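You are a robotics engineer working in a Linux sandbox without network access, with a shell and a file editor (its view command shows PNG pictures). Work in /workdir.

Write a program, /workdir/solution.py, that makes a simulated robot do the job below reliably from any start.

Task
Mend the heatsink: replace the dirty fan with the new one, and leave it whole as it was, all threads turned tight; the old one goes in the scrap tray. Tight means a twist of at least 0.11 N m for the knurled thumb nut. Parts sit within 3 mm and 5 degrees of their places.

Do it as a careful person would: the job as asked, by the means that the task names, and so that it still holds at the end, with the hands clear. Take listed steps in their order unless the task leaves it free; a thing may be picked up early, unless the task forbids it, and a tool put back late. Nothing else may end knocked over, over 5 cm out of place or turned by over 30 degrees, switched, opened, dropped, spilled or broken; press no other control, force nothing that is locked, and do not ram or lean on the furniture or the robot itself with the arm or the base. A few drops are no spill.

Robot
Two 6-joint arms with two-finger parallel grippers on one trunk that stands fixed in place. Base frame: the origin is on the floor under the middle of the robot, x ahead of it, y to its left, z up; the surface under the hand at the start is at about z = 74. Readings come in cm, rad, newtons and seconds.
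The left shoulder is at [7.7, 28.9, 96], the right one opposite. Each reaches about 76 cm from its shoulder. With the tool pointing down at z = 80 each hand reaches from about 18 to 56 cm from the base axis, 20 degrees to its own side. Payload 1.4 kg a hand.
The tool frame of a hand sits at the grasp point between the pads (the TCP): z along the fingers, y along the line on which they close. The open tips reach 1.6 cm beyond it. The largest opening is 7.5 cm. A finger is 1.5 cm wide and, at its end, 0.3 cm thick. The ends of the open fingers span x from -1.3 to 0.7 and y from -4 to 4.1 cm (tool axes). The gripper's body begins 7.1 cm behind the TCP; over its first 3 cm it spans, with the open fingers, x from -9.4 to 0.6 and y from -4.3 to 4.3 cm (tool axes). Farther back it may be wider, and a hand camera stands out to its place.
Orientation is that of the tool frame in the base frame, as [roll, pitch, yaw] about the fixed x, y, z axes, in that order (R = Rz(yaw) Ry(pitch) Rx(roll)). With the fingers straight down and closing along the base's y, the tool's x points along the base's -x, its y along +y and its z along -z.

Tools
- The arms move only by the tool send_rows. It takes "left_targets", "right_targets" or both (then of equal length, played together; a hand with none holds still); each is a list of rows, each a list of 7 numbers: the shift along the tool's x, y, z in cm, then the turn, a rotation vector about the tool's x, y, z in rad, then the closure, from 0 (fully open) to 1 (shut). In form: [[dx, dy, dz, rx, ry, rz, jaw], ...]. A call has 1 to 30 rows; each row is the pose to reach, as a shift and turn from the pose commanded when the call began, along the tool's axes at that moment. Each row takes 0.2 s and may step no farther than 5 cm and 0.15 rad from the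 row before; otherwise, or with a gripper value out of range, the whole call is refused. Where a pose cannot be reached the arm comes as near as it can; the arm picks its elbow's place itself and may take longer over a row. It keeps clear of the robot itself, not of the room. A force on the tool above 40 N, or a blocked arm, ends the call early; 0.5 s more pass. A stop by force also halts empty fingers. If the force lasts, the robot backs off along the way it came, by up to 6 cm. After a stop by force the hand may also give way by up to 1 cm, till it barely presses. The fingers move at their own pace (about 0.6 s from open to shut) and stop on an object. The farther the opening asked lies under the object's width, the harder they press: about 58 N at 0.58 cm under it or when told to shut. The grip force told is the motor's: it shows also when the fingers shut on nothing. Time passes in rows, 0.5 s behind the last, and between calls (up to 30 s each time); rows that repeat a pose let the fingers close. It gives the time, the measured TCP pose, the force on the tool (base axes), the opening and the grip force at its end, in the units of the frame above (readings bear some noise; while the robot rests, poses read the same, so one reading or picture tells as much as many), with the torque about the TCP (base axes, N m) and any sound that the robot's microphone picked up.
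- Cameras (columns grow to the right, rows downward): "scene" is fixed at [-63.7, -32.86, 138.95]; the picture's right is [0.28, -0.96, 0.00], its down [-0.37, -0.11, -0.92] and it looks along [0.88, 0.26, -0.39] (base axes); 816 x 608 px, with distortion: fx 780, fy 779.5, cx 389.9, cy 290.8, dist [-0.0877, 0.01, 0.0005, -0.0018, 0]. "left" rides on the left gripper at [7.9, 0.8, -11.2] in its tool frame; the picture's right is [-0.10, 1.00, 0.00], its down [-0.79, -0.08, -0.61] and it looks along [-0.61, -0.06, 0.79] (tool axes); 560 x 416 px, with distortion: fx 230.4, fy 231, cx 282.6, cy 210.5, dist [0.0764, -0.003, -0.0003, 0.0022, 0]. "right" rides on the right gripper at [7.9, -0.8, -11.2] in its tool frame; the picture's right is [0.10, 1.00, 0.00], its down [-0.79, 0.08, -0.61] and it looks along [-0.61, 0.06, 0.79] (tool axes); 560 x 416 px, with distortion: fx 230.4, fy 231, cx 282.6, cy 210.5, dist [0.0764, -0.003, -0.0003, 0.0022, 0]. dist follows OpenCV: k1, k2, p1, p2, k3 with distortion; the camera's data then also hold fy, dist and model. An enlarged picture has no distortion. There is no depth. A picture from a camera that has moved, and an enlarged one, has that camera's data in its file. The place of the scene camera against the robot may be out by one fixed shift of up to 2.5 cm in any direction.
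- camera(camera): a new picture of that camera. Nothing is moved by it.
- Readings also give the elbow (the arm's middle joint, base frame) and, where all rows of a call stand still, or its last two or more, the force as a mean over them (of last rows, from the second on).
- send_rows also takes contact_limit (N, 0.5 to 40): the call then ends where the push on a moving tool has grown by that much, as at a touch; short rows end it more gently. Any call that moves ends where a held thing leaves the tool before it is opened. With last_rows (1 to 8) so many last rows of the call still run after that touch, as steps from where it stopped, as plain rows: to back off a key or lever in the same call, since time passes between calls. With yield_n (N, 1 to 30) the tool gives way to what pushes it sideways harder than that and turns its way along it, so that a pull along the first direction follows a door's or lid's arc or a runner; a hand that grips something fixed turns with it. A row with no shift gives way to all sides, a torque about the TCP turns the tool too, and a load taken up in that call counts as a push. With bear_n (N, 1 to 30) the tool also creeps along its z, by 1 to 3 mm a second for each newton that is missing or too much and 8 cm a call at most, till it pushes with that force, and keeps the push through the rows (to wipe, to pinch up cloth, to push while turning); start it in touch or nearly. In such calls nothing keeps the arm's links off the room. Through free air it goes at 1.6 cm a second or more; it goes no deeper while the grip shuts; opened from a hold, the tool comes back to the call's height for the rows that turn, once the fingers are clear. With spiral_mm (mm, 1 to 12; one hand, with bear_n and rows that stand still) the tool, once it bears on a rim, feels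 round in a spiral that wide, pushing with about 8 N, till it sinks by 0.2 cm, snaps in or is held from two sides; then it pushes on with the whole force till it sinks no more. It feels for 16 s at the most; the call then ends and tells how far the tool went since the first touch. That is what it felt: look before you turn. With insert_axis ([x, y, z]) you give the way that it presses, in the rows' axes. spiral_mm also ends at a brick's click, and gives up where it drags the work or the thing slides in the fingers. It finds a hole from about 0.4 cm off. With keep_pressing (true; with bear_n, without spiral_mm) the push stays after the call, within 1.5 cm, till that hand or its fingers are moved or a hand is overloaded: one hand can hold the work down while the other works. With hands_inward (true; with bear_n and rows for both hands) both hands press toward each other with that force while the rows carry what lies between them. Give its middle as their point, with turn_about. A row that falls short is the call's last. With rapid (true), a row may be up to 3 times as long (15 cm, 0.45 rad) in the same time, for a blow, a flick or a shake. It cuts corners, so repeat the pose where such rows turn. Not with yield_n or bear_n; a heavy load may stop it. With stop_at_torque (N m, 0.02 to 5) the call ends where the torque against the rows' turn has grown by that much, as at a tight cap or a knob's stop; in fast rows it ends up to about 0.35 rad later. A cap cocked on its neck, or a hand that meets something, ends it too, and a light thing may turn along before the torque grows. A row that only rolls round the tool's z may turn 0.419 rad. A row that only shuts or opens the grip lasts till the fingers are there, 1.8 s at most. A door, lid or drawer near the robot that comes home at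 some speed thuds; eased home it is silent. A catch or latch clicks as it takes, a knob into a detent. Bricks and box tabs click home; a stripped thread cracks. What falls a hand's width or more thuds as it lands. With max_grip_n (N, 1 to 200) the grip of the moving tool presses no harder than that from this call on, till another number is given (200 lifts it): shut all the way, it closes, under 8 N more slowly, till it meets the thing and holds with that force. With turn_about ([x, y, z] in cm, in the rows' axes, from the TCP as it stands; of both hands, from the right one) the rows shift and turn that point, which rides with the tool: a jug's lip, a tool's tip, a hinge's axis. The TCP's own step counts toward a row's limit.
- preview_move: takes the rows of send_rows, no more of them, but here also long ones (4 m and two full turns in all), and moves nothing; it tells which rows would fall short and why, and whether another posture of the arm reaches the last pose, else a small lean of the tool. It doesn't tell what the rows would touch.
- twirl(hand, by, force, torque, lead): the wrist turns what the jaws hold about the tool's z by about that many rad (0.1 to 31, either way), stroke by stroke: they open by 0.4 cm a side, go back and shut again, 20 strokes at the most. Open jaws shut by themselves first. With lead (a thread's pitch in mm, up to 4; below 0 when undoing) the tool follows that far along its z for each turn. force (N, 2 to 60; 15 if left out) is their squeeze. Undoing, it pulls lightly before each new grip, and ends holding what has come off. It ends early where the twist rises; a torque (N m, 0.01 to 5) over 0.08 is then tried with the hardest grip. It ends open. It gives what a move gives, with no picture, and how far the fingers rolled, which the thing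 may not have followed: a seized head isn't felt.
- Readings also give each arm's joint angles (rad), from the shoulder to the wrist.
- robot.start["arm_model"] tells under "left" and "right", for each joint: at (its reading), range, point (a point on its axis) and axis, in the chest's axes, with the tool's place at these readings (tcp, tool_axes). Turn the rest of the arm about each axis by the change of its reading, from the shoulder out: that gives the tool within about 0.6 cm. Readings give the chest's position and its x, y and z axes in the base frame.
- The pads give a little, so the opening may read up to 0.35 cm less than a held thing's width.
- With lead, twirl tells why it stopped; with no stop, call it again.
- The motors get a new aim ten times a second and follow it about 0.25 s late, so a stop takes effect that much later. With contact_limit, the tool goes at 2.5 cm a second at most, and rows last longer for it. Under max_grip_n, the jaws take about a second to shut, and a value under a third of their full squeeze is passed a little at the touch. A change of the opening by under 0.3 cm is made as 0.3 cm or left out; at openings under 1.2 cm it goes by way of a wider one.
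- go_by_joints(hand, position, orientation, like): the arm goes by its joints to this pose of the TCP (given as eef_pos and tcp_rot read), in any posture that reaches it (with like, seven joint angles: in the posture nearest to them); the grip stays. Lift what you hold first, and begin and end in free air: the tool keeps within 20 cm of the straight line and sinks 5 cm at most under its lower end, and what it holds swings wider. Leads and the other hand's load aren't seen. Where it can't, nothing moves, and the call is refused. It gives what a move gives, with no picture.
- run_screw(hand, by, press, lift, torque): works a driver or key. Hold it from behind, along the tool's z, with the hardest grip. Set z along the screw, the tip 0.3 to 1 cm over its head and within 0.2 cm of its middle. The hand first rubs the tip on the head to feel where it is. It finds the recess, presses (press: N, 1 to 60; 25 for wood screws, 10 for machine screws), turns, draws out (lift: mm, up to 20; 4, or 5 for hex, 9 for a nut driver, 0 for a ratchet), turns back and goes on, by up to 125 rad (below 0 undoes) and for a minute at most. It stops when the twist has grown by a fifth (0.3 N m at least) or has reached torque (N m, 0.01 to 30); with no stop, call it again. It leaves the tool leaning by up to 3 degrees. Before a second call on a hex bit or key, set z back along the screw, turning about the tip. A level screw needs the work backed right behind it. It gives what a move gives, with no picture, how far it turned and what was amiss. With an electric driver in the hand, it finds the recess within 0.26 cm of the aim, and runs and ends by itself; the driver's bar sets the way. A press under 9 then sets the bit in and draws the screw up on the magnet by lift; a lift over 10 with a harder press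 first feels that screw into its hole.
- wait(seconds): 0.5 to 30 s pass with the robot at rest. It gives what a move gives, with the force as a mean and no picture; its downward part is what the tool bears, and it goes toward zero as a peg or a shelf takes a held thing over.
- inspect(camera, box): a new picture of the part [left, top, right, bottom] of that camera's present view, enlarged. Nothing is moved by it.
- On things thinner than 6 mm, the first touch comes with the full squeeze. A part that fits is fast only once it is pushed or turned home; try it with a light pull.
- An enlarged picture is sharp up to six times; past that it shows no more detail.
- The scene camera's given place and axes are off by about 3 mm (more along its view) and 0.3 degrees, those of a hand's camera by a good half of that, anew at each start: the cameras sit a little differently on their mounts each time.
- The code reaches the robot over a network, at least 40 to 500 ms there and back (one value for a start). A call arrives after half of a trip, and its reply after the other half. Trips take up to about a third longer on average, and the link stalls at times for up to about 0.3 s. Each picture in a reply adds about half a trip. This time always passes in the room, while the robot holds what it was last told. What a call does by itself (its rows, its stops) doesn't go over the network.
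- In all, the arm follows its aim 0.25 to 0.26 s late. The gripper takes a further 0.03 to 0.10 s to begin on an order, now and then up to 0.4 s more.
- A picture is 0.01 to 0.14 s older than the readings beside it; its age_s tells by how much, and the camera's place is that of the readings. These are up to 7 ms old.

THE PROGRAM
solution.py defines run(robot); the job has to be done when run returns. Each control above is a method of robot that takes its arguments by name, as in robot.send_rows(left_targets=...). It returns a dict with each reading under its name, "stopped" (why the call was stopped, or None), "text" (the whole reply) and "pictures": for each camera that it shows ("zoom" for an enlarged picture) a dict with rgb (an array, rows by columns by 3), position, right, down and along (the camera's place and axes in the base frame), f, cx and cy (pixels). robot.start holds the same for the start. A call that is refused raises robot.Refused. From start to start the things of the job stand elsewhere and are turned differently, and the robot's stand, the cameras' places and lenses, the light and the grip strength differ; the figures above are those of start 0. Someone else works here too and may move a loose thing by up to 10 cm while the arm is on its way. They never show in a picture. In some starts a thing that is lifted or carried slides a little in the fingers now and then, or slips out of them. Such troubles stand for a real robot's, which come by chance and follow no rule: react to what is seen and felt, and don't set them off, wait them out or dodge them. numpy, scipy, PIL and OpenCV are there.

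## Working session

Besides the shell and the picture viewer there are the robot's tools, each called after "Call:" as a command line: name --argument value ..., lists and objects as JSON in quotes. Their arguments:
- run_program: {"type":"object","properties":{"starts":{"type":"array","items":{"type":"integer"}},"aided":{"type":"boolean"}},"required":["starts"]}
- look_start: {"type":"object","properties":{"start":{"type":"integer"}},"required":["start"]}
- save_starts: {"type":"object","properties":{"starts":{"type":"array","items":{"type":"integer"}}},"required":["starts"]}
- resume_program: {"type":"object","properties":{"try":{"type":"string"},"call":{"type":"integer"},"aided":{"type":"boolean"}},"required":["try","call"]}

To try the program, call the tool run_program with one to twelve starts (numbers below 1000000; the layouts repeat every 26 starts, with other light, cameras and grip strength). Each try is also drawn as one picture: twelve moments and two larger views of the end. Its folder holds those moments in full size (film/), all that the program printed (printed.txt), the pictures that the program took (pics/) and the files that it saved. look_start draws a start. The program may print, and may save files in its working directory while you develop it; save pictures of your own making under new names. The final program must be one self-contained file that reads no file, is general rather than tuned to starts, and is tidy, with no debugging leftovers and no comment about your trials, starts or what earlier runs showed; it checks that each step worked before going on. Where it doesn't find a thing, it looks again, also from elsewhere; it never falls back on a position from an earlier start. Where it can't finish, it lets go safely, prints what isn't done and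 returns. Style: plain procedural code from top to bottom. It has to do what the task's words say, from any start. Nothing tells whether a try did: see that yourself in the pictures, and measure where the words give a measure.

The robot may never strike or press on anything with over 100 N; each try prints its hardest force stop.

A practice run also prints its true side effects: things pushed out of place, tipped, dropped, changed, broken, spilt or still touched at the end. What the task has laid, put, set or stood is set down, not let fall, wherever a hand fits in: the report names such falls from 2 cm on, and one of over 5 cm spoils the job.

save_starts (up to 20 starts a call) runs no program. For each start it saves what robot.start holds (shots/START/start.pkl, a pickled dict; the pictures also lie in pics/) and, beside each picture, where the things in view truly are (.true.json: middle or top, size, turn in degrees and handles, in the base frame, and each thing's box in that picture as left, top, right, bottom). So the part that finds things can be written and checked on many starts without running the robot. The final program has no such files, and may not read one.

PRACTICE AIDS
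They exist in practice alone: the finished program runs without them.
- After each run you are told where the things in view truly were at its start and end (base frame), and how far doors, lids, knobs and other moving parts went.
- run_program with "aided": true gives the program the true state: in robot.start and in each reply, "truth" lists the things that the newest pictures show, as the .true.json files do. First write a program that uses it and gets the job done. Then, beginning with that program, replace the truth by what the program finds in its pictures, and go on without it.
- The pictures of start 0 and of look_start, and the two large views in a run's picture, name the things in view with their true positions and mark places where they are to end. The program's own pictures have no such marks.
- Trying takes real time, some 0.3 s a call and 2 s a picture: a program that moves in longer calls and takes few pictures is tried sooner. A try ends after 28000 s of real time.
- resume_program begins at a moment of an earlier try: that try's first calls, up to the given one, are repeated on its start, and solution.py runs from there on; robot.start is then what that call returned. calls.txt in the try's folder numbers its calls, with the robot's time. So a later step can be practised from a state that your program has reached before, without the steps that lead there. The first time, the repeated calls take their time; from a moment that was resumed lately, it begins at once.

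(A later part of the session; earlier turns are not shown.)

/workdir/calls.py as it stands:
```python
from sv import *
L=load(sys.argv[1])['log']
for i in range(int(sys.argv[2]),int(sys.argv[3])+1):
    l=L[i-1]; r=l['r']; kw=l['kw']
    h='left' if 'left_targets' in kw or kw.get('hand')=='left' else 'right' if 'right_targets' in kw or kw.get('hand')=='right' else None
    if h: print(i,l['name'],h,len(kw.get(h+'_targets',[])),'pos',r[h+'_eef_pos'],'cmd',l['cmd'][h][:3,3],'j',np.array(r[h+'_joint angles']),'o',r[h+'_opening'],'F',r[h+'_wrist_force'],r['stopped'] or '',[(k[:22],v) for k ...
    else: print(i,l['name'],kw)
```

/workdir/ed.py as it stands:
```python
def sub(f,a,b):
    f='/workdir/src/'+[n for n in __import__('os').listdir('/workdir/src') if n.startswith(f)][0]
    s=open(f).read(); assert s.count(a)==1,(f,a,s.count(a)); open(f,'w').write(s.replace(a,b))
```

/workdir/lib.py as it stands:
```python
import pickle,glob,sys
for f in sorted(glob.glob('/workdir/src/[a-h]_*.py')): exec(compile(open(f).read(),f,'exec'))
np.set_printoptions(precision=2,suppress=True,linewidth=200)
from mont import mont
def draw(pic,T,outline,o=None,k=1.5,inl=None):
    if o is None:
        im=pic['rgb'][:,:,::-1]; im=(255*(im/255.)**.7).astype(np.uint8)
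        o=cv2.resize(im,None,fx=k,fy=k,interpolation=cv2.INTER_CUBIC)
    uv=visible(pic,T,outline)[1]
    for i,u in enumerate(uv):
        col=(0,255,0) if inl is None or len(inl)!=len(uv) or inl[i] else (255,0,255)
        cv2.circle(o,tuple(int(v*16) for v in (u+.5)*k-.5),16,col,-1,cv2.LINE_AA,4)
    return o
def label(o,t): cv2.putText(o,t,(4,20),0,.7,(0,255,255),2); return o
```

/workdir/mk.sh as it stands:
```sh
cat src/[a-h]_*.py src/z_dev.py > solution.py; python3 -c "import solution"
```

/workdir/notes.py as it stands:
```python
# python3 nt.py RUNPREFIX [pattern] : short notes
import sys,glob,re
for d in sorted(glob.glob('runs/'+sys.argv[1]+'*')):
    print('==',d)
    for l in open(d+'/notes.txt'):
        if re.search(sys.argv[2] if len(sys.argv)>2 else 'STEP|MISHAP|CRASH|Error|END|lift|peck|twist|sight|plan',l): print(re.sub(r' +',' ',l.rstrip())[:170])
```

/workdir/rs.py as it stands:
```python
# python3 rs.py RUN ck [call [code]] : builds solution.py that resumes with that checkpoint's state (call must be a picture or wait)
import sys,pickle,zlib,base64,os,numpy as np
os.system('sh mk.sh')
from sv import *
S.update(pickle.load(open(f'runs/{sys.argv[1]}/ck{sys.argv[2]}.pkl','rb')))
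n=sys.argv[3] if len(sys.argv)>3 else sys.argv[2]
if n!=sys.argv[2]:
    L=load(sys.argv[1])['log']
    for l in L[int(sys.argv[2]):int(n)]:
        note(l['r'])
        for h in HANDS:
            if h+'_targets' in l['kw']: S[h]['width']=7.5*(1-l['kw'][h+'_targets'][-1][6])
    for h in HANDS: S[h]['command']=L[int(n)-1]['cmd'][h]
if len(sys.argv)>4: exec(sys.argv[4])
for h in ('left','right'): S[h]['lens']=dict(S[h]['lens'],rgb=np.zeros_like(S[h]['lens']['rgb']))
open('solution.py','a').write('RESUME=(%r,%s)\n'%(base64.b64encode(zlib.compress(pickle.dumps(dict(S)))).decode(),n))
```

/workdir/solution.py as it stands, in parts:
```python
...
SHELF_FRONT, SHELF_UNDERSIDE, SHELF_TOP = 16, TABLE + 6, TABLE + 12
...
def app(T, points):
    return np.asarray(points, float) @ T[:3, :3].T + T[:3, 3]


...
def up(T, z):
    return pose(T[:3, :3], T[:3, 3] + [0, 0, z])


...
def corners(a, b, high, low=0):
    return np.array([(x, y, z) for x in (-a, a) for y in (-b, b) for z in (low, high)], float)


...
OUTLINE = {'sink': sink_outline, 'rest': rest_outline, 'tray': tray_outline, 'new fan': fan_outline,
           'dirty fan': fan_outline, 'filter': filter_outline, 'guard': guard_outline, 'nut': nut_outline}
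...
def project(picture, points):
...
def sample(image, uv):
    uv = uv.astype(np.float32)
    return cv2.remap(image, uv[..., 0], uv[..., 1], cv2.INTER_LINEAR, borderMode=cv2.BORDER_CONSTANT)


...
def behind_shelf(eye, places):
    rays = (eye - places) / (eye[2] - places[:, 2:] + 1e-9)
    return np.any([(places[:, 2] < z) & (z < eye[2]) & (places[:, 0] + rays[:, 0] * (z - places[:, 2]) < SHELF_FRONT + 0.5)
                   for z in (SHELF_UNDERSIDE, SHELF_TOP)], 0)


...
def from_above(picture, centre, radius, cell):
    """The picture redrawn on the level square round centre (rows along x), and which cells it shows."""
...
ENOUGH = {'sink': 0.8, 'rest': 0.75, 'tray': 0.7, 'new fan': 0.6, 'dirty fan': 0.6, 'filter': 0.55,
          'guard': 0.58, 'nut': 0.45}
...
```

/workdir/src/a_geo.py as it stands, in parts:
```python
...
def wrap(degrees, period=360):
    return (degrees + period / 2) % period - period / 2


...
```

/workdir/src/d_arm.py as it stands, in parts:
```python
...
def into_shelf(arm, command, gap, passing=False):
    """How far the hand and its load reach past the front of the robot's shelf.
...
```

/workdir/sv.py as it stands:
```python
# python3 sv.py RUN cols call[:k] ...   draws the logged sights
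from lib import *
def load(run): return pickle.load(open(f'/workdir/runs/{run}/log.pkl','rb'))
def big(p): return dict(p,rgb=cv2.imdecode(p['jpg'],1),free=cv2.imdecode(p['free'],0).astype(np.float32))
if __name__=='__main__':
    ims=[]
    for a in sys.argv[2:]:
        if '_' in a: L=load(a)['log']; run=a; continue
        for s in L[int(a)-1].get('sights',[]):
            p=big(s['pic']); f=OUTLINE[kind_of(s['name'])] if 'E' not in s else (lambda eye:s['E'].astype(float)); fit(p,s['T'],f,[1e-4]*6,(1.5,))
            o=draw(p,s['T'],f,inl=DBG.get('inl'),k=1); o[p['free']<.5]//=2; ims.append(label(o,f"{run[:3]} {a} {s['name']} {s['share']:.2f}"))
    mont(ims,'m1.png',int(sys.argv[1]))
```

View /workdir/m1.png

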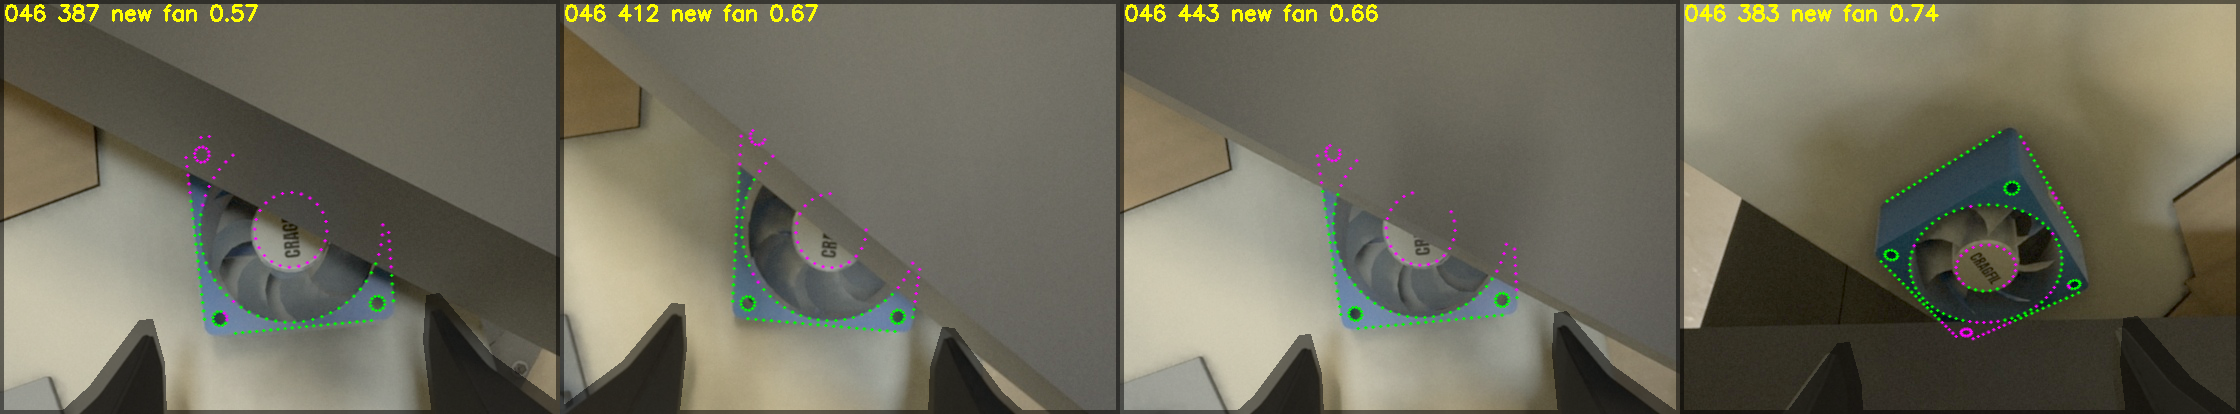

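```bash
cd /workdir; cat > e5.py <<'E'
from ed import sub
sub('c','''    uv = project(picture, app(T, corners(a, b, z, z)))[None]
    colours = sample(cv2.blur(picture['rgb'], (3, 3)), uv)[0][sample(picture['free'], uv)[0] > 0.99] + 3.0
''','''    places = app(T, corners(a, b, z, z))
    colours = sample(cv2.blur(picture['rgb'], (3, 3)), project(picture, places)[None])[0][shown(picture, places)] + 3.0
''')
sub('c','''    keep = (sample(picture['free'], uv[None])[0] > 0.99) & ~behind_shelf(picture['camera'][:3, 3], places)
''','''    keep = shown(picture, places)
''')
sub('c','''def visible(''','''def shown(picture, places):
    free = sample(picture['free'], project(picture, places)[None])[0] > 0.99
    return free & ~behind_shelf(picture['camera'][:3, 3], places)


def visible(''')
sub('c','''< SHELF_FRONT + 0.5)''','''< SHELF_FRONT + 0.8)''')
sub('c','''    image, shown = from_above(picture, centre, radius + half * cell, cell)''','''    image, inside = from_above(picture, centre, radius + half * cell, cell)''')
sub('c','''np.float32(shown)''','''np.float32(inside)''')
sub('e','''        shown = visible(picture, seen, OUTLINE[name])[4].mean()
        if share > ENOUGH[name] + 0.1 and shown >''','''        in_view = visible(picture, seen, OUTLINE[name])[4].mean()
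        if share > ENOUGH[name] + 0.1 and in_view >''')
sub('e','''    image, shown = from_above(''','''    image, in_view = from_above(''')
sub('e','''ring = shown & ''','''ring = in_view & ''')
sub('e','''np.uint8(shown & ''','''np.uint8(in_view & ''')
sub('d','''0.8 if passing else 0.2''','''1.3 if passing else 0.3''')
sub('d','''up(command, z), 0.7, True))''','''up(command, z), 1.2, True))''')
E
python3 e5.py; python3 rs.py 038_start318 357 366 "S['things']['new fan']['sure']=False; S['right']['trained']=True"; cat stop.txt >> solution.py
```

```text
(no output)
```

Call:
resume_program --try "038_start318" --call 366

```text
start 318: the program ran to its end; ended at 990 s after 120 calls; force stops 0; side effects: none; picture: runs/047_start318/film.png
truly, at the start (base frame, cm): new fan middle [23.5, -5.9, 75.2], turned -145.0 degrees; dust filter middle [38.2, -1.4, 82.6], turned -135.0 degrees; wire guard middle [38.2, -1.4, 83.4], turned -135.0 degrees; knurled thumb nut middle [38.2, 2.1, 84.1], turned -135.0 degrees; knurled thumb nut middle [38.2, -4.9, 84.1], turned -135.0 degrees; dirty fan middle [38.2, -1.4, 81.0], turned -135.0 degrees; cool scrap top [49.9, 13.1, 74.4], turned -135.0 degrees; copper heatsink middle [38.2, -1.4, 78.9], turned -135.0 degrees; ribbed parts rest middle [33.6, -19.4, 74.6], turned -135.0 degrees; brown parts box lid flap middle [20.5, -24.0, 74.1], turned to 0.0 degrees (shut 90.0, open 0.0); scrap tray middle [49.9, 13.1, 75.7], turned -135.0 degrees; brown parts box lid middle [14.0, -30.6, 74.1], turned to 0.0 degrees (shut 90.0, open 0.0); brown parts box right lid wing middle [21.7, -37.9, 74.1], turned to 0.0 degrees (shut 90.0, open 0.0); brown parts box left back ear middle [-1.2, -29.2, 74.1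], turned to 0.0 degrees (shut 90.0, open 0.0); brown parts box back wall middle [7.1, -37.4, 74.1], turned to -0.0 degrees (shut 90.0, open 0.0)
truly, at the end (base frame, cm): new fan middle [15.9, -10.3, 75.2], turned -148.0 degrees; dust filter middle [36.5, -22.4, 75.5], turned -135.0 degrees; wire guard middle [30.8, -16.7, 75.4], turned -135.0 degrees; knurled thumb nut middle [26.8, 2.2, 75.0], turned 103.0 degrees; knurled thumb nut middle [46.5, -17.8, 75.0], turned 148.0 degrees; dirty fan middle [49.9, 13.0, 75.6], turned -45.0 degrees; cool scrap top [49.9, 13.1, 74.4], turned -135.0 degrees; brown parts box right lid wing middle [21.7, -37.9, 74.1], turned to 0.0 degrees (shut 90.0, open 0.0); brown parts box right back ear middle [15.3, -45.7, 74.1], turned to 0.0 degrees (shut 90.0, open 0.0); brown parts box lid middle [14.0, -30.6, 74.1], turned to 0.0 degrees (shut 90.0, open 0.0); brown parts box lid flap middle [20.5, -24.0, 74.1], turned to 0.0 degrees (shut 90.0, open 0.0); brown parts box back wall middle [7.1, -37.4, 74.1], turned to -0.0 degrees (shut 90.0, open 0.0); ribbed parts rest middle [33.6, -19.4, 74.6], turned -135.0 degrees; leaflet middle [23.6, -68.1, 87.3], turned -135.0 degrees; door lever middle [57.3, 58.9, 102.1], turned to -0.0 degrees (shut 0.0, open 40.0); brown parts box middle [-0.1, -44.7, 74.1], turned -45.0 degrees
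truly, parts that move: brown parts box lid flap turns from 90 (shut) to 0 (open) degrees: 0 at the start, 0 to 0 on the way, 0 at the end; brown parts box lid turns from 90 (shut) to 0 (open) degrees: 0 at the start, 0 to 0 on the way, 0 at the end; brown parts box right lid wing turns from 90 (shut) to 0 (open) degrees: 0 at the start, 0 to 0 on the way, 0 at the end; brown parts box left back ear turns from 90 (shut) to 0 (open) degrees: 0 at the start, 0 to 0 on the way, 0 at the end; brown parts box back wall turns from 90 (shut) to 0 (open) degrees: -0 at the start, -0 to -0 on the way, -0 at the end; door lever turns from 0 (shut) to 40 (open) degrees: -0 at the start, -0 to -0 on the way, -0 at the end; brown parts box right back ear turns from 90 (shut) to 0 (open) degrees: 0 at the start, 0 to 0 on the way, 0 at the end; brown parts box left lid wing turns from 90 (shut) to 0 (open) degrees: 0 at the start, 0 to 0 on the way, 0 at the end
Trying again: left hand out of reach, approached as far as the arm can
Trying again: right hand out of reach, approached as far as the arm can
Trying again: right hand out of reach, approached as far as the arm can
Trying again: left hand out of reach, approached as far as the arm can
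Trying again: left hand out of reach, approached as far as the arm can
Trying again: left hand out of reach, approached as far as the arm can
Trying again: left hand out of reach, approached as far as the arm can
Trying again: left hand out of reach, approached as far as the arm can
Trying again: left hand out of reach, approached as far as the arm can
Giving up: left hand out of reach, approached as far as the arm can. Not done: mount the new fan, mount the filter, mount the guard, tighten the first nut, tighten the second nut.
```

```bash
cd /workdir; python3 notes.py $(ls runs | tail -1) '.' | grep -v stroke | grep '^\[' | grep -v "hunt new fan 0.00" | cut -c1-170 | head -50
```

```text
[366] STEP mount the new fan 0 None
[372] hunt new fan 0.69 [17.13 -9.97 74.07] 1
[374] sight new fan 0.74 [-0.43 0.59 2.57 0.81 0.77 -0.6 ]
[374] label [0.93 0.09 0.43 0.09]
[374] plan new fan 20.64 left tilt 34 turn 85 goal [0. 0. 5.8] 0
[374] plan new fan 20.64 left tilt 34 turn 85 goal [0. 0. 5.8] 0
[378] sight new fan 0.55 [-1.89 -1.31 -0.36 -2.52 4.73 0.07]
[379] MISHAP left hand out of reach, approached as far as the arm can @ mount mount fetch move send
[386] sight new fan 0.71 [ 2.34 1.36 0.38 2.51 -4.68 -0.03]
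[386] label [0.93 0.09 0.41 0.1 ]
[386] plan new fan 34.90 right tilt 21 turn 91 goal [0. 0. 5.8] 90
[386] plan new fan 34.90 right tilt 21 turn 91 goal [0. 0. 5.8] 90
[391] sight new fan 0.72 [-1.44 1.41 -0.92 -0.17 -0.2 0.04]
[392] MISHAP right hand out of reach, approached as far as the arm can @ mount mount fetch move send
[394] MISHAP right hand out of reach, approached as far as the arm can @ recover lift send
[402] sight new fan 0.75 [ 1.25 -1.38 0.77 0.15 0.17 0.01]
[402] label [0.93 0.09 0.44 0.1 ]
[402] plan new fan 51.14 left tilt 21 turn 85 goal [0. 0. 5.8] 0
[402] plan new fan 51.14 left tilt 21 turn 85 goal [0. 0. 5.8] 0
[406] sight new fan 0.73 [ 0.18 -0.8 -0.86 -0.16 0.07 0.12]
[407] MISHAP left hand out of reach, approached as far as the arm can @ mount mount fetch move send
[414] sight new fan 0.76 [ 0.22 0.83 1.11 0.22 -0.1 -0.15]
[414] label [0.93 0.09 0.45 0.09]
[414] plan new fan 68.10 left tilt 21 turn 88 goal [0. 0. 5.8] 0
[414] plan new fan 68.10 left tilt 21 turn 88 goal [0. 0. 5.8] 0
[418] sight new fan 0.73 [-0.01 -0.59 -0.76 0.22 0.08 0.2 ]
[419] MISHAP left hand out of reach, approached as far as the arm can @ mount mount fetch move send
[426] sight new fan 0.75 [-0.17 0.49 0.75 -0.2 -0.05 -0.22]
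[426] label [0.93 0.09 0.44 0.11]
[426] plan new fan 68.31 left tilt 21 turn 88 goal [0. 0. 5.8] 0
[426] plan new fan 68.31 left tilt 21 turn 88 goal [0. 0. 5.8] 0
[430] sight new fan 0.73 [-0.1 -0.63 -0.74 0.06 0.11 0.17]
[431] MISHAP left hand out of reach, approached as far as the arm can @ mount mount fetch move send
[438] sight new fan 0.75 [ 0.95 0.79 0.54 -0.14 -0.11 -0.02]
[438] label [0.93 0.1 0.43 0.08]
[438] plan new fan 67.24 left tilt 21 turn 88 goal [0. 0. 5.8] 0
[438] plan new fan 67.24 left tilt 21 turn 88 goal [0. 0. 5.8] 0
[442] sight new fan 0.72 [-0.95 -0.78 -0.85 0.01 -0.1 0.02]
[443] MISHAP left hand out of reach, approached as far as the arm can @ mount mount fetch move send
[450] sight new fan 0.74 [ 0.14 0.48 0.82 0.05 0.09 -0.18]
[450] label [0.93 0.08 0.43 0.1 ]
[450] plan new fan 68.24 left tilt 21 turn 88 goal [0. 0. 5.8] 0
[450] plan new fan 68.24 left tilt 21 turn 88 goal [0. 0. 5.8] 0
[454] sight new fan 0.72 [ 0.2 -0.32 -0.79 0.06 0.02 0.2 ]
[455] MISHAP left hand out of reach, approached as far as the arm can @ mount mount fetch move send
[462] sight new fan 0.72 [-0.5 0.28 0.99 -0.08 -0.03 -0.25]
[462] label [0.93 0.1 0.43 0.1 ]
[462] plan new fan 68.63 left tilt 21 turn 88 goal [0. 0. 5.8] 0
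[462] plan new fan 68.63 left tilt 21 turn 88 goal [0. 0. 5.8] 0
[466] sight new fan 0.75 [-0.25 -0.7 -0.84 -0.03 -0.03 0.2 ]
```

```bash
cd /workdir; python3 calls.py 047_start318 376 410 | grep -B1 "reach" | sed -e 's/  */ /g' | cut -c1-290; python3 - <<'E'
from sv import *
D=pickle.load(open('probeD.pkl','rb'))
arm=dict(load=None)
rows=[]
for hand,T,h,tilt,x in D:
    if tilt<-15 and abs(wrap(h))<60 and T[2,3]<83: rows.append((int(h),int(tilt),T[2,3],round(x,1),round(into_shelf(arm,T,0),1),hand[0]))
for r in sorted(rows,key=lambda r:(r[2],abs(r[0]))): print(*r,end=' | ')
E
```

```text
378 inspect {'camera': 'left', 'box': [190, 24, 358, 204]}
379 send_rows left 11 pos [18.99, -8.51, 78.62] cmd [20.27 -7.52 80.43] j [0.9 0.87 0. 1.67 0.72 0.92 1.43] o 7.45 F [1.0, 0.6, 0.6] [('left hand out of reach', "row 8 (row 8: the arm would meet the robot's body; short by 0.4 cm and 0.0 rad)")]
--
406 inspect {'camera': 'left', 'box': [165, 0, 359, 202]}
407 send_rows left 10 pos [19.12, -8.51, 78.42] cmd [20.24 -7.49 80.43] j [0.98 0.76 0. 1.71 0.7 1.18 1.53] o 7.45 F [0.2, 0.4, 0.5] [('left hand out of reach', "row 9 (row 9: the arm would meet the robot's body; short by 0.4 cm and 0.0 rad)")]
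7 -19 76.5 16.3 16.5 r | 12 -34 76.5 16.3 16.0 l | 12 -29 76.5 16.3 16.3 l | 13 -32 76.5 16.3 16.1 r | 14 -22 76.5 17.0 16.9 r | 17 -29 76.5 17.0 16.6 l | -21 -29 76.5 17.0 16.9 r | 24 -23 76.5 17.7 17.5 l | -26 -17 76.5 18.4 18.0 r | 27 -23 76.5 17.7 17.8 l | 27 -21 76.5 18.4 17.9 r | 32 -18 76.5 18.4 18.4 r | 38 -23 76.5 19.1 18.7 r | -38 -17 76.5 19.1 19.0 r | 43 -27 76.5 19.1 18.9 l | 43 -31 76.5 19.1 18.7 l | 1 -39 78.0 16.3 15.2 r | 5 -26 78.0 16.3 16.0 r | 7 -19 78.0 17.0 16.5 l | -13 -23 78.0 17.0 16.7 r | -15 -23 78.0 17.7 16.9 r | -19 -36 78.0 17.7 16.6 r | -28 -17 78.0 18.4 18.2 l | 28 -28 78.0 18.4 17.6 l | -28 -34 78.0 18.4 17.3 r | 29 -26 78.0 18.4 17.8 r | -47 -34 78.0 19.1 19.1 r | -1 -20 80.0 17.0 17.2 r | -2 -17 80.0 17.0 17.3 r | 15 -26 80.0 18.4 18.0 l | 19 -19 80.0 18.4 18.2 l | 21 -24 80.0 18.4 18.4 r | -29 -32 80.0 19.1 18.8 r | -29 -31 80.0 19.1 18.8 r | 34 -17 80.0 19.1 19.1 r | -39 -20 80.0 19.8 19.3 r | 42 -21 80.0 19.8 19.5 r | -43 -34 80.0 19.8 19.5 r | -44 -23 80.0 19.8 19.5 r | -49 -22 80.0 19.8 19.7 r | 50 -19 80.0 20.5 19.8 r | -59 -39 80.0 20.5 20.2 r | 15 -19 82.0 18.4 18.0 l | -44 -26 82.0 19.8 19.6 r | -52 -33 82.0 20.5 19.9 r | 
```

```bash
cd /workdir && cat mk.sh && wc -l src/* && cat src/a_geo.py src/b_models.py src/c_vision.py
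```

```text
cat src/[a-h]_*.py src/z_dev.py > solution.py; python3 -c "import solution"
   93 src/a_geo.py
  124 src/b_models.py
  175 src/c_vision.py
  320 src/d_arm.py
  234 src/e_look.py
  355 src/f_parts.py
  199 src/g_nuts.py
   74 src/h_job.py
   62 src/z_dev.py
 1636 total
"""Replaces the dirty fan of a heatsink. Lengths are in cm; poses are 4 x 4 matrices."""
import cv2
import numpy as np
from scipy.spatial.transform import Rotation

rad = np.radians
TABLE = 74.0
# The arms stand on a shelf that overhangs the table.
SHELF_FRONT, SHELF_UNDERSIDE, SHELF_TOP = 16, TABLE + 6, TABLE + 12
HANDS = ('left', 'right')


# ---------------------------------------------------------------- poses

def pose(R=np.eye(3), p=(0, 0, 0)):
    T = np.eye(4)
    T[:3, :3], T[:3, 3] = R, p
    return T


def inv(T):
    return pose(T[:3, :3].T, -T[:3, :3].T @ T[:3, 3])


def rotv(v):
    return cv2.Rodrigues(np.array(v, float))[0]


def logr(R):
    return Rotation.from_matrix(R).as_rotvec()


def rz(degrees):
    return rotv([0, 0, rad(degrees)])


def spin(degrees):
    return pose(rz(degrees))


def app(T, points):
    return np.asarray(points, float) @ T[:3, :3].T + T[:3, 3]


def diff(A, B):
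    """Shift and turn, in base axes, that lead from pose B to pose A."""
    return np.r_[A[:3, 3] - B[:3, 3], logr(A[:3, :3] @ B[:3, :3].T)]


def shift(T, step):
    return pose(rotv(step[3:]) @ T[:3, :3], T[:3, 3] + step[:3])


def up(T, z):
    return pose(T[:3, :3], T[:3, 3] + [0, 0, z])


def norm(v):
    return float(np.linalg.norm(v))


def unit(v):
    return v / (np.linalg.norm(v, axis=-1, keepdims=True) + 1e-12)


def wrap(degrees, period=360):
    return (degrees + period / 2) % period - period / 2


def yaw_of(T):
    return np.degrees(np.arctan2(T[1, 0], T[0, 0]))


def lean_of(T):
    return np.degrees(np.arccos(np.clip(T[2, 2], -1, 1)))


def stands(T):
    return lean_of(T) < 45


def lies(T):
    return 45 <= lean_of(T) < 135


def rigid(axes, place):
    u, _, v = np.linalg.svd(np.array(axes).T)
    return pose(u @ v, place)


def corners(a, b, high, low=0):
    return np.array([(x, y, z) for x in (-a, a) for y in (-b, b) for z in (low, high)], float)


# ---------------------------------------------------------------- outlines of the things
# An outline has one row per edge point: place, direction of the edge, outward direction, and
# polarity (1: brighter outside, -1: darker outside, 0: either) and, for a wire, its radius.
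# It depends on the eye's place.


def line(a, b, outward, polarity, n, wire=0):
    a, b = np.array(a, float), np.array(b, float)
    places = a + (b - a) * (np.arange(n)[:, None] + 0.5) / n
    return np.c_[places, np.tile(np.r_[unit(b - a), outward, polarity, wire], (n, 1))]


def circle(centre, radius, polarity, n, wire=0):
    a = (np.arange(n) + 0.5) * 2 * np.pi / n
    c, s = np.cos(a), np.sin(a)
    outward = np.c_[c, s, 0 * a]
    return np.c_[centre + radius * outward, -s, c, 0 * a, outward, np.tile((polarity, wire), (n, 1))]


def rod(eye, core, radius):
    """Both flanks of a round rod that runs along the given core."""
    side = unit(np.cross(core[:, 3:6], eye - core[:, :3]))
    return np.vstack([np.c_[core[:, :3] + s * radius * side, core[:, 3:6], s * side, core[:, 9:]]
                      for s in (-1, 1)])


def block(eye, a, b, low, high, polarity, n):
    """The level edges that bound a box against its background."""
    edges = []
    for x, y in ((1, 0), (-1, 0), (0, 1), (0, -1)):
        outward, along = np.array([x, y, 0]), np.array([y, x, 0]) * (np.array([a, b, 0]) - 0.4)
        middle = outward * [a, b, 0]
        middle = middle + [0, 0, low if (eye - middle) @ outward > 0 else high]
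        edges.append(line(middle - along, middle + along, outward, polarity, n))
    return np.vstack(edges)


def holes(height, radius, polarity, n, wire=0):
    return [circle((x, y, height), radius, polarity, n, wire) for x in (-2.5, 2.5) for y in (-2.5, 2.5)]


def facing(eye, edges):
    return ((eye - edges[:, :3]) * edges[:, 6:9]).sum(1) > 0


def sink_outline(eye):
    """The edges of the base plate that the fins, the pipes and the stack leave in view."""
    edges = block(eye, 7.993, 6.491, 0.394, 1.0, 1, 50)
    for a, b, high in ((4.2, 4.0, 6.0), (6.0, 2.8, 4.5), (3.5, 3.5, 11.3)):
        near, far = ((np.array(c) - edges[:, :3]) / (eye - edges[:, :3] + 1e-9) for c in ((-a, -b, 1), (a, b, high)))
        edges = edges[np.maximum(near, far).min(1) < np.maximum(np.minimum(near, far).max(1), 0)]
    return edges


def rest_outline(eye):
    return block(eye, 4.5, 9, 0.1, 0.3, 1, 80)


def tray_outline(eye):
    """From close by, the inner rim of a near wall stands in for its foot, which may be out of view."""
    outer, inner = block(eye, 6.5, 6, 0.3, 3.5, 1, 60), block(eye, 6.2, 5.7, 3.5, 3.5, 0, 60)
    return np.where((facing(eye, outer) & (norm(eye) < 24))[:, None], inner, outer)


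def fan_outline(eye):
    return np.vstack([block(eye, 3, 3, 0, 2.51, 0, 20), circle((0, 0, 2.51), 2.84, 0, 60),
                      circle((0, 0, 2.437), 1.125, -1, 24), *holes(2.51, 0.225, 1, 12)])


def filter_outline(eye):
    bars = [line(rz(a) @ (0.3, 0.1 * s, 0.62), rz(a) @ (2.5, 0.1 * s, 0.62), rz(a) @ (0, s, 0), 1, 6)
            for a in (0, 90, 180, 270) for s in (-1, 1)]
    return np.vstack([block(eye, 3, 3, 0, 0.71, 1, 24), circle((0, 0, 0.62), 2.683, -1, 48),
                      *bars, *holes(0.71, 0.225, 1, 8)])


def guard_outline(eye):
    rings = [circle((0, 0, 0.735), radius, 0, n, 0.077)
             for radius, n in ((0.597, 16), (1.147, 24), (1.697, 32), (2.247, 32), (2.738, 32))]
    spokes = [line((0.5 * x, 0.5 * y, 0.59), (1.7 * x, 1.7 * y, 0.59), (x, -y, 0), 0, 12, 0.077)
              for x in (-1, 1) for y in (-1, 1)]
    eyelets = np.vstack(holes(0.168, 0.46, 0, 16))
    eyelets[facing(eye, eyelets), 2] = 0.02
    return np.vstack([*rings, *spokes, eyelets, *holes(0.168, 0.227, 0, 10)])


def nut_outline(eye):
    top, under, rim = circle((0, 0, 1.945), 0.905, 0, 64), circle((0, 0, 1.0), 0.903, 0, 64), circle((0, 0, 2.04), 0.83, 0, 48)
    flanks = rod(eye, line((0, 0, 1.1), (0, 0, 1.85), (0, 0, 0), 0, 8), 0.92)
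    if eye[2] > 0.3 * norm(eye):
        return np.vstack([top[~facing(eye, top)], under[facing(eye, under)], rim[facing(eye, rim)], flanks])
    foot, stem = circle((0, 0, 0), 0.37, 0, 28), rod(eye, line((0, 0, 0.05), (0, 0, 0.75), (0, 0, 0), 0, 12), 0.39)
    if eye[2] < -0.6 * norm(eye):
        return np.vstack([top[facing(eye, top)], under, foot, circle((0, 0, 0), 0.21, 0, 12), flanks, stem[::2]])
    return np.vstack([rim[facing(eye, rim) != (eye[2] > 2)], under[facing(eye, under)], foot[facing(eye, foot) != (eye[2] < 0)],
                      flanks, stem])


FINGER = np.array([[-4.005, 0.118, -2.648], [-1.639, -0.029, 0.071], [-0.369, -0.059, 1.304],
                   [0.616, -0.031, 1.401], [0.776, 0.115, 1.49], [0.771, 0.644, -1.435], [0.788, 1.99, -4.686]])


def finger_outline(opening):
    edges = []
    for s in (-1, 1):
        P = (FINGER + [0, opening / 2, 0]) * [1, s, 1]
        for a, side, n in ((0, -1, 16), (1, -1, 10), (2, -1, 8), (4, 1, 16), (5, 1, 20)):
            trim = (P[a + 1] - P[a]) * 0.06
            edges.append(line(P[a] + trim, P[a + 1] - trim, (0, side * s, 0), 1, n))
    return np.vstack(edges)


OUTLINE = {'sink': sink_outline, 'rest': rest_outline, 'tray': tray_outline, 'new fan': fan_outline,
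           'dirty fan': fan_outline, 'filter': filter_outline, 'guard': guard_outline, 'nut': nut_outline}
SIZE = {'sink': (8, 6.5, 1), 'rest': (4.5, 9, 1.2), 'tray': (6.5, 6, 3.5), 'new fan': (3, 3, 2.5),
        'dirty fan': (3, 3, 2.5), 'filter': (3, 3, 0.7), 'guard': (3, 3, 0.8), 'nut': (0.9, 0.9, 2)}
TURNS = {'sink': 180, 'rest': 180, 'tray': 180, 'new fan': 90, 'dirty fan': 90, 'filter': 90, 'guard': 90, 'nut': 1}
# Where a thing shows its colour (half sides and height), and the bounds of its blue-to-red ratio.
TINT = {'sink': (7.3, 5.8, 1, 0.55, 1.7), 'rest': (3.5, 6, 0.3, 0.65, 1.7), 'tray': (3, 3, 1.5, 0, 0.48),
        'new fan': (2.2, 2.2, 2.5, 1.25, 99), 'dirty fan': (2.2, 2.2, 2.5, 0, 0.9)}
# A nut that lies on its side, in a level frame under the middle of its head.
LYING = pose(rotv([0, np.pi / 2, 0]), (-1.52, 0, 0.9))
HEAD_DOWN = pose(rotv([0, np.pi, 0]), (0, 0, 2.04))


# ---------------------------------------------------------------- finding outlines in pictures
# A picture carries 'camera', the camera's pose in the base frame, and 'free', a mask of the pixels
# that the robot's own hand does not cover.

def project(picture, points):
    X = app(inv(picture['camera']), points)
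    z = np.maximum(X[..., 2], 0.5)
    x, y = X[..., 0] / z, X[..., 1] / z
    if 'dist' in picture:
        k1, k2, p1, p2, _ = picture['dist']
        r = np.minimum(x * x + y * y, 4)
        k = 1 + k1 * r + k2 * r * r
        x, y = x * k + 2 * p1 * x * y + p2 * (r + 2 * x * x), y * k + p1 * (r + 2 * y * y) + 2 * p2 * x * y
    return np.stack([picture['cx'] + picture['f'] * x, picture['cy'] + picture.get('fy', picture['f']) * y], -1) - 0.5


def sample(image, uv):
    uv = uv.astype(np.float32)
    return cv2.remap(image, uv[..., 0], uv[..., 1], cv2.INTER_LINEAR, borderMode=cv2.BORDER_CONSTANT)


def cover(picture, solids):
    """A copy of the picture in which the convex solids (lists of points) count as covered."""
    free = picture.get('free', np.ones(picture['rgb'].shape[:2], np.float32)).copy()
    free[:4], free[-4:], free[:, :4], free[:, -4:] = 0, 0, 0, 0
    for points in solids:
        uv = np.clip(project(picture, points), -1e4, 1e4).astype(np.int32)
        cv2.fillConvexPoly(free, cv2.convexHull(uv), 0)
    return dict(picture, free=free)


def shrunk(picture, k):
    """An undistorted picture at k times its size."""
    M, size = np.float32([[k, 0, (k - 1) / 2], [0, k, (k - 1) / 2]]), tuple(int(k * n) for n in picture['free'].shape[::-1])
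    return dict(picture, rgb=cv2.warpAffine(cv2.GaussianBlur(picture['rgb'], (0, 0), 0.35 / k), M, size),
                free=cv2.warpAffine(picture['free'], M, size), **{key: k * picture[key] for key in ('f', 'cx', 'cy')})


def behind_shelf(eye, places):
    rays = (eye - places) / (eye[2] - places[:, 2:] + 1e-9)
    return np.any([(places[:, 2] < z) & (z < eye[2]) & (places[:, 0] + rays[:, 0] * (z - places[:, 2]) < SHELF_FRONT + 0.8)
                   for z in (SHELF_UNDERSIDE, SHELF_TOP)], 0)


def shown(picture, places):
    free = sample(picture['free'], project(picture, places)[None])[0] > 0.99
    return free & ~behind_shelf(picture['camera'][:3, 3], places)


def visible(picture, T, outline):
    """The outline's points that show: base-frame places, pixels, pixel normals and kinds."""
    E = outline(app(inv(T), picture['camera'][:3, 3]))
    places = app(T, E[:, :3])
    uv = project(picture, places)
    along, outward = (project(picture, app(T, E[:, :3] + 0.01 * E[:, k:k + 3])) - uv for k in (3, 6))
    normals = unit(along)[:, ::-1] * [-1, 1]
    normals *= np.where((normals * outward).sum(1) < 0, -1, 1)[:, None]
    keep = shown(picture, places)
    return places[keep], uv[keep], normals[keep], E[keep, 9:], keep


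def nearest_edges(image, uv, normals, polarity, width, reach):
    """For each point, how many pixels along its normal the best edge lies, and whether there is one.
    A wire is a pair of opposite edges, width pixels to either side."""
    steps = np.arange(-reach - 1, reach + 1.01, 0.5)
    along = (normals[:, ::-1] * [-1, 1])[:, None]
    changes = []
    for side in (-1, 1):
        rays = uv[:, None] + normals[:, None] * (steps + side * width[:, None])[..., None]
        profile = sum(sample(image, rays + k * along) for k in (-2, -1, 0, 1, 2)) / 5
        changes.append(profile[:, 2:] - profile[:, :-2])
    pair = (changes[0] * changes[1]).mean(2) * np.where(width > 0, -1, 1)[:, None]
    slope = np.where(polarity[:, None] == 0, np.sqrt(np.maximum(pair, -0.3 * pair)), changes[0].mean(2) * polarity[:, None])
    peaks = (slope[:, 1:-1] >= slope[:, :-2]) & (slope[:, 1:-1] > slope[:, 2:])
    merit = np.where(peaks, slope[:, 1:-1], 0) * np.exp(-0.5 * (steps[2:-2] / (reach + 0.5)) ** 2)
    row, best = np.arange(len(uv)), merit.argmax(1) + 1
    a, b, c = slope[row, best - 1], slope[row, best], slope[row, best + 1]
    offset = steps[best + 1] + np.clip(0.25 * (a - c) / np.minimum(a - 2 * b + c, -1e-6), -0.5, 0.5)
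    return offset, (merit.max(1) > 0) & (b > 1.2 + 0.015 * profile[row, best + 1].mean(1))


def fit(picture, T, outline, spread, reaches=(8, 6, 4, 3, 2, 2, 1.5)):
    """Draws pose T onto the picture's edges; spread is how far it may be off (cm and rad, base axes).
    Gives the pose, the share of outline points that lie on an edge, and the fit's information matrix."""
    image = cv2.GaussianBlur(picture['rgb'].astype(np.float32), (0, 0), 0.8)
    first, stiffness = T, np.diag(0.5 / np.array(spread) ** 2)
    for reach in reaches:
        places, uv, normals, kinds, keep = visible(picture, T, outline)
        if len(uv) < 30:
            return first, 0.0, np.zeros((6, 6))
        widths = kinds[:, 1] * picture['f'] / app(inv(picture['camera']), places)[:, 2]
        offset, found = nearest_edges(image, uv, normals, kinds[:, 0], widths, reach)
        pull = np.stack([((project(picture, places + 1e-4 * e) - uv) * normals).sum(1) * 1e4 for e in np.eye(3)], 1)
        J = np.c_[pull, np.cross(places - T[:3, 3], pull)]
        step = np.zeros(6)
        for width in (0.5, 0.35, 0.25, 0.2):
            weight = found / (1 + ((offset - J @ step) / max(width * reach, 0.6)) ** 2) ** 2
            information = (J.T * weight) @ J
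            step = np.linalg.solve(information + stiffness, (J.T * weight) @ offset + stiffness @ diff(first, T))
        T = shift(T, step)
    DBG.update(keep=keep, q=uv + normals * offset[:, None], n=normals, J=J, inl=found & (abs(offset - J @ step) < 0.8), uv=uv)
    return T, float((found & (abs(offset - J @ step) < 0.8)).mean()), information


def from_above(picture, centre, radius, cell):
    """The picture redrawn on the level square round centre (rows along x), and which cells it shows."""
    steps = np.arange(-round(radius / cell), round(radius / cell) + 1) * cell
    ground = centre + np.stack(np.meshgrid(steps, steps, [0], indexing='ij'), -1)[:, :, 0]
    uv = project(picture, ground)
    blur = 0.4 * cell * picture['f'] / norm(picture['camera'][:3, 3] - centre)
    image = cv2.GaussianBlur(picture['rgb'].astype(np.float32), (0, 0), max(blur, 0.5))
    ahead = app(inv(picture['camera']), ground)[..., 2] > 2
    return sample(image, uv), (sample(picture['free'], uv) > 0.99) & ahead


def search(picture, guesses, outline, size, radius, count=4):
    """Slides each guessed pose up to radius over the level; gives the poses that meet most edges."""
    cell = max(size[:2]) / 22
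    half = int((np.hypot(*size[:2]) + size[2] * 1.5) / cell)
    centre, eye = app(guesses[0], (0, 0, size[2])), picture['camera'][:3, 3]
    image, inside = from_above(picture, centre, radius + half * cell, cell)
    image = np.log(image + 25)
    gx, gy = (cv2.Sobel(image, cv2.CV_32F, 1 - k, k) / 8 for k in (1, 0))
    field = np.dstack([(gx * gx - gy * gy).mean(2), 2 * (gx * gy).mean(2)])
    field /= np.linalg.norm(field, axis=2, keepdims=True) + 0.02 ** 2
    field = cv2.GaussianBlur(field * cv2.erode(np.float32(inside), np.ones((3, 3)))[..., None], (0, 0), 1.0)
    found = []
    for T in guesses:
        E = outline(app(inv(T), eye))
        a, b = (app(T, E[:, :3] + 0.01 * k * E[:, 3:6]) - eye for k in (0, 1))
        a, b = ((eye + p * ((centre[2] - eye[2]) / p[:, 2:]) - centre)[:, :2] / cell for p in (a, b))
        angle = 2 * np.arctan2(*(b - a).T[::-1])
        template = np.zeros((2 * half + 1, 2 * half + 1, 2), np.float32)
        np.add.at(template, tuple(np.clip(np.round(a).astype(int) + half, 0, 2 * half).T),
                  -np.c_[np.cos(angle), np.sin(angle)] / len(E))
        score = cv2.matchTemplate(field, template, cv2.TM_CCORR)
        i, j = np.nonzero(score >= cv2.dilate(score, np.ones((9, 9))))
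        for k in np.argsort(-score[i, j])[:count]:
            step = (np.array([i[k], j[k]]) - (len(score) - 1) / 2) * cell
            found.append((score[i[k], j[k]], shift(T, np.r_[step, 0, 0, 0, 0])))
    found.sort(key=lambda item: -item[0])
    DBG['scores'] = [s for s, _ in found[:count]]
    return [T for _, T in found[:count]]


def has_tint(picture, T, kind):
    if kind not in TINT:
        return True
    a, b, z, low, high = TINT[kind]
    places = app(T, corners(a, b, z, z))
    colours = sample(cv2.blur(picture['rgb'], (3, 3)), project(picture, places)[None])[0][shown(picture, places)] + 3.0
    return len(colours) == 0 or low < np.median(colours[:, 2] / colours[:, 0]) < high


def detect(picture, kind, guesses, radius, spread, count=4):
    """The best fit of a thing within radius of the guessed poses: pose, share and information."""
    outline, best = OUTLINE[kind], (guesses[0], 0.0, None)
    scale = picture['f'] * max(SIZE[kind][:2]) / norm(picture['camera'][:3, 3] - guesses[0][:3, 3])
    reaches = [max(r * np.clip(scale / 140, 0.5, 1.6), 2) for r in (10, 8, 6, 4, 3, 2, 1)] + [1.5]
    for T in search(picture, guesses, outline, SIZE[kind], radius, count):
        result = fit(picture, T, outline, spread, reaches)
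        if result[1] > best[1] and visible(picture, result[0], outline)[4].mean() > 0.45 and has_tint(picture, result[0], kind):
            best = result
    return best


def turned(T, kind, span=None):
    """Pose T at turns about the vertical: all that look different, or those within span degrees."""
    period, step = (360, 12) if lies(T) else (TURNS[kind], 4 if kind == 'guard' else 6)
    angles = np.arange(0, period, step) if span is None else step * np.arange(-(span // step), span // step + 1)
    pivot = app(T, (0, 0, 1.5))
    return [pose(rz(a), pivot) @ pose(p=-pivot) @ T for a in angles if abs(a) < period]
DBG = {}
```

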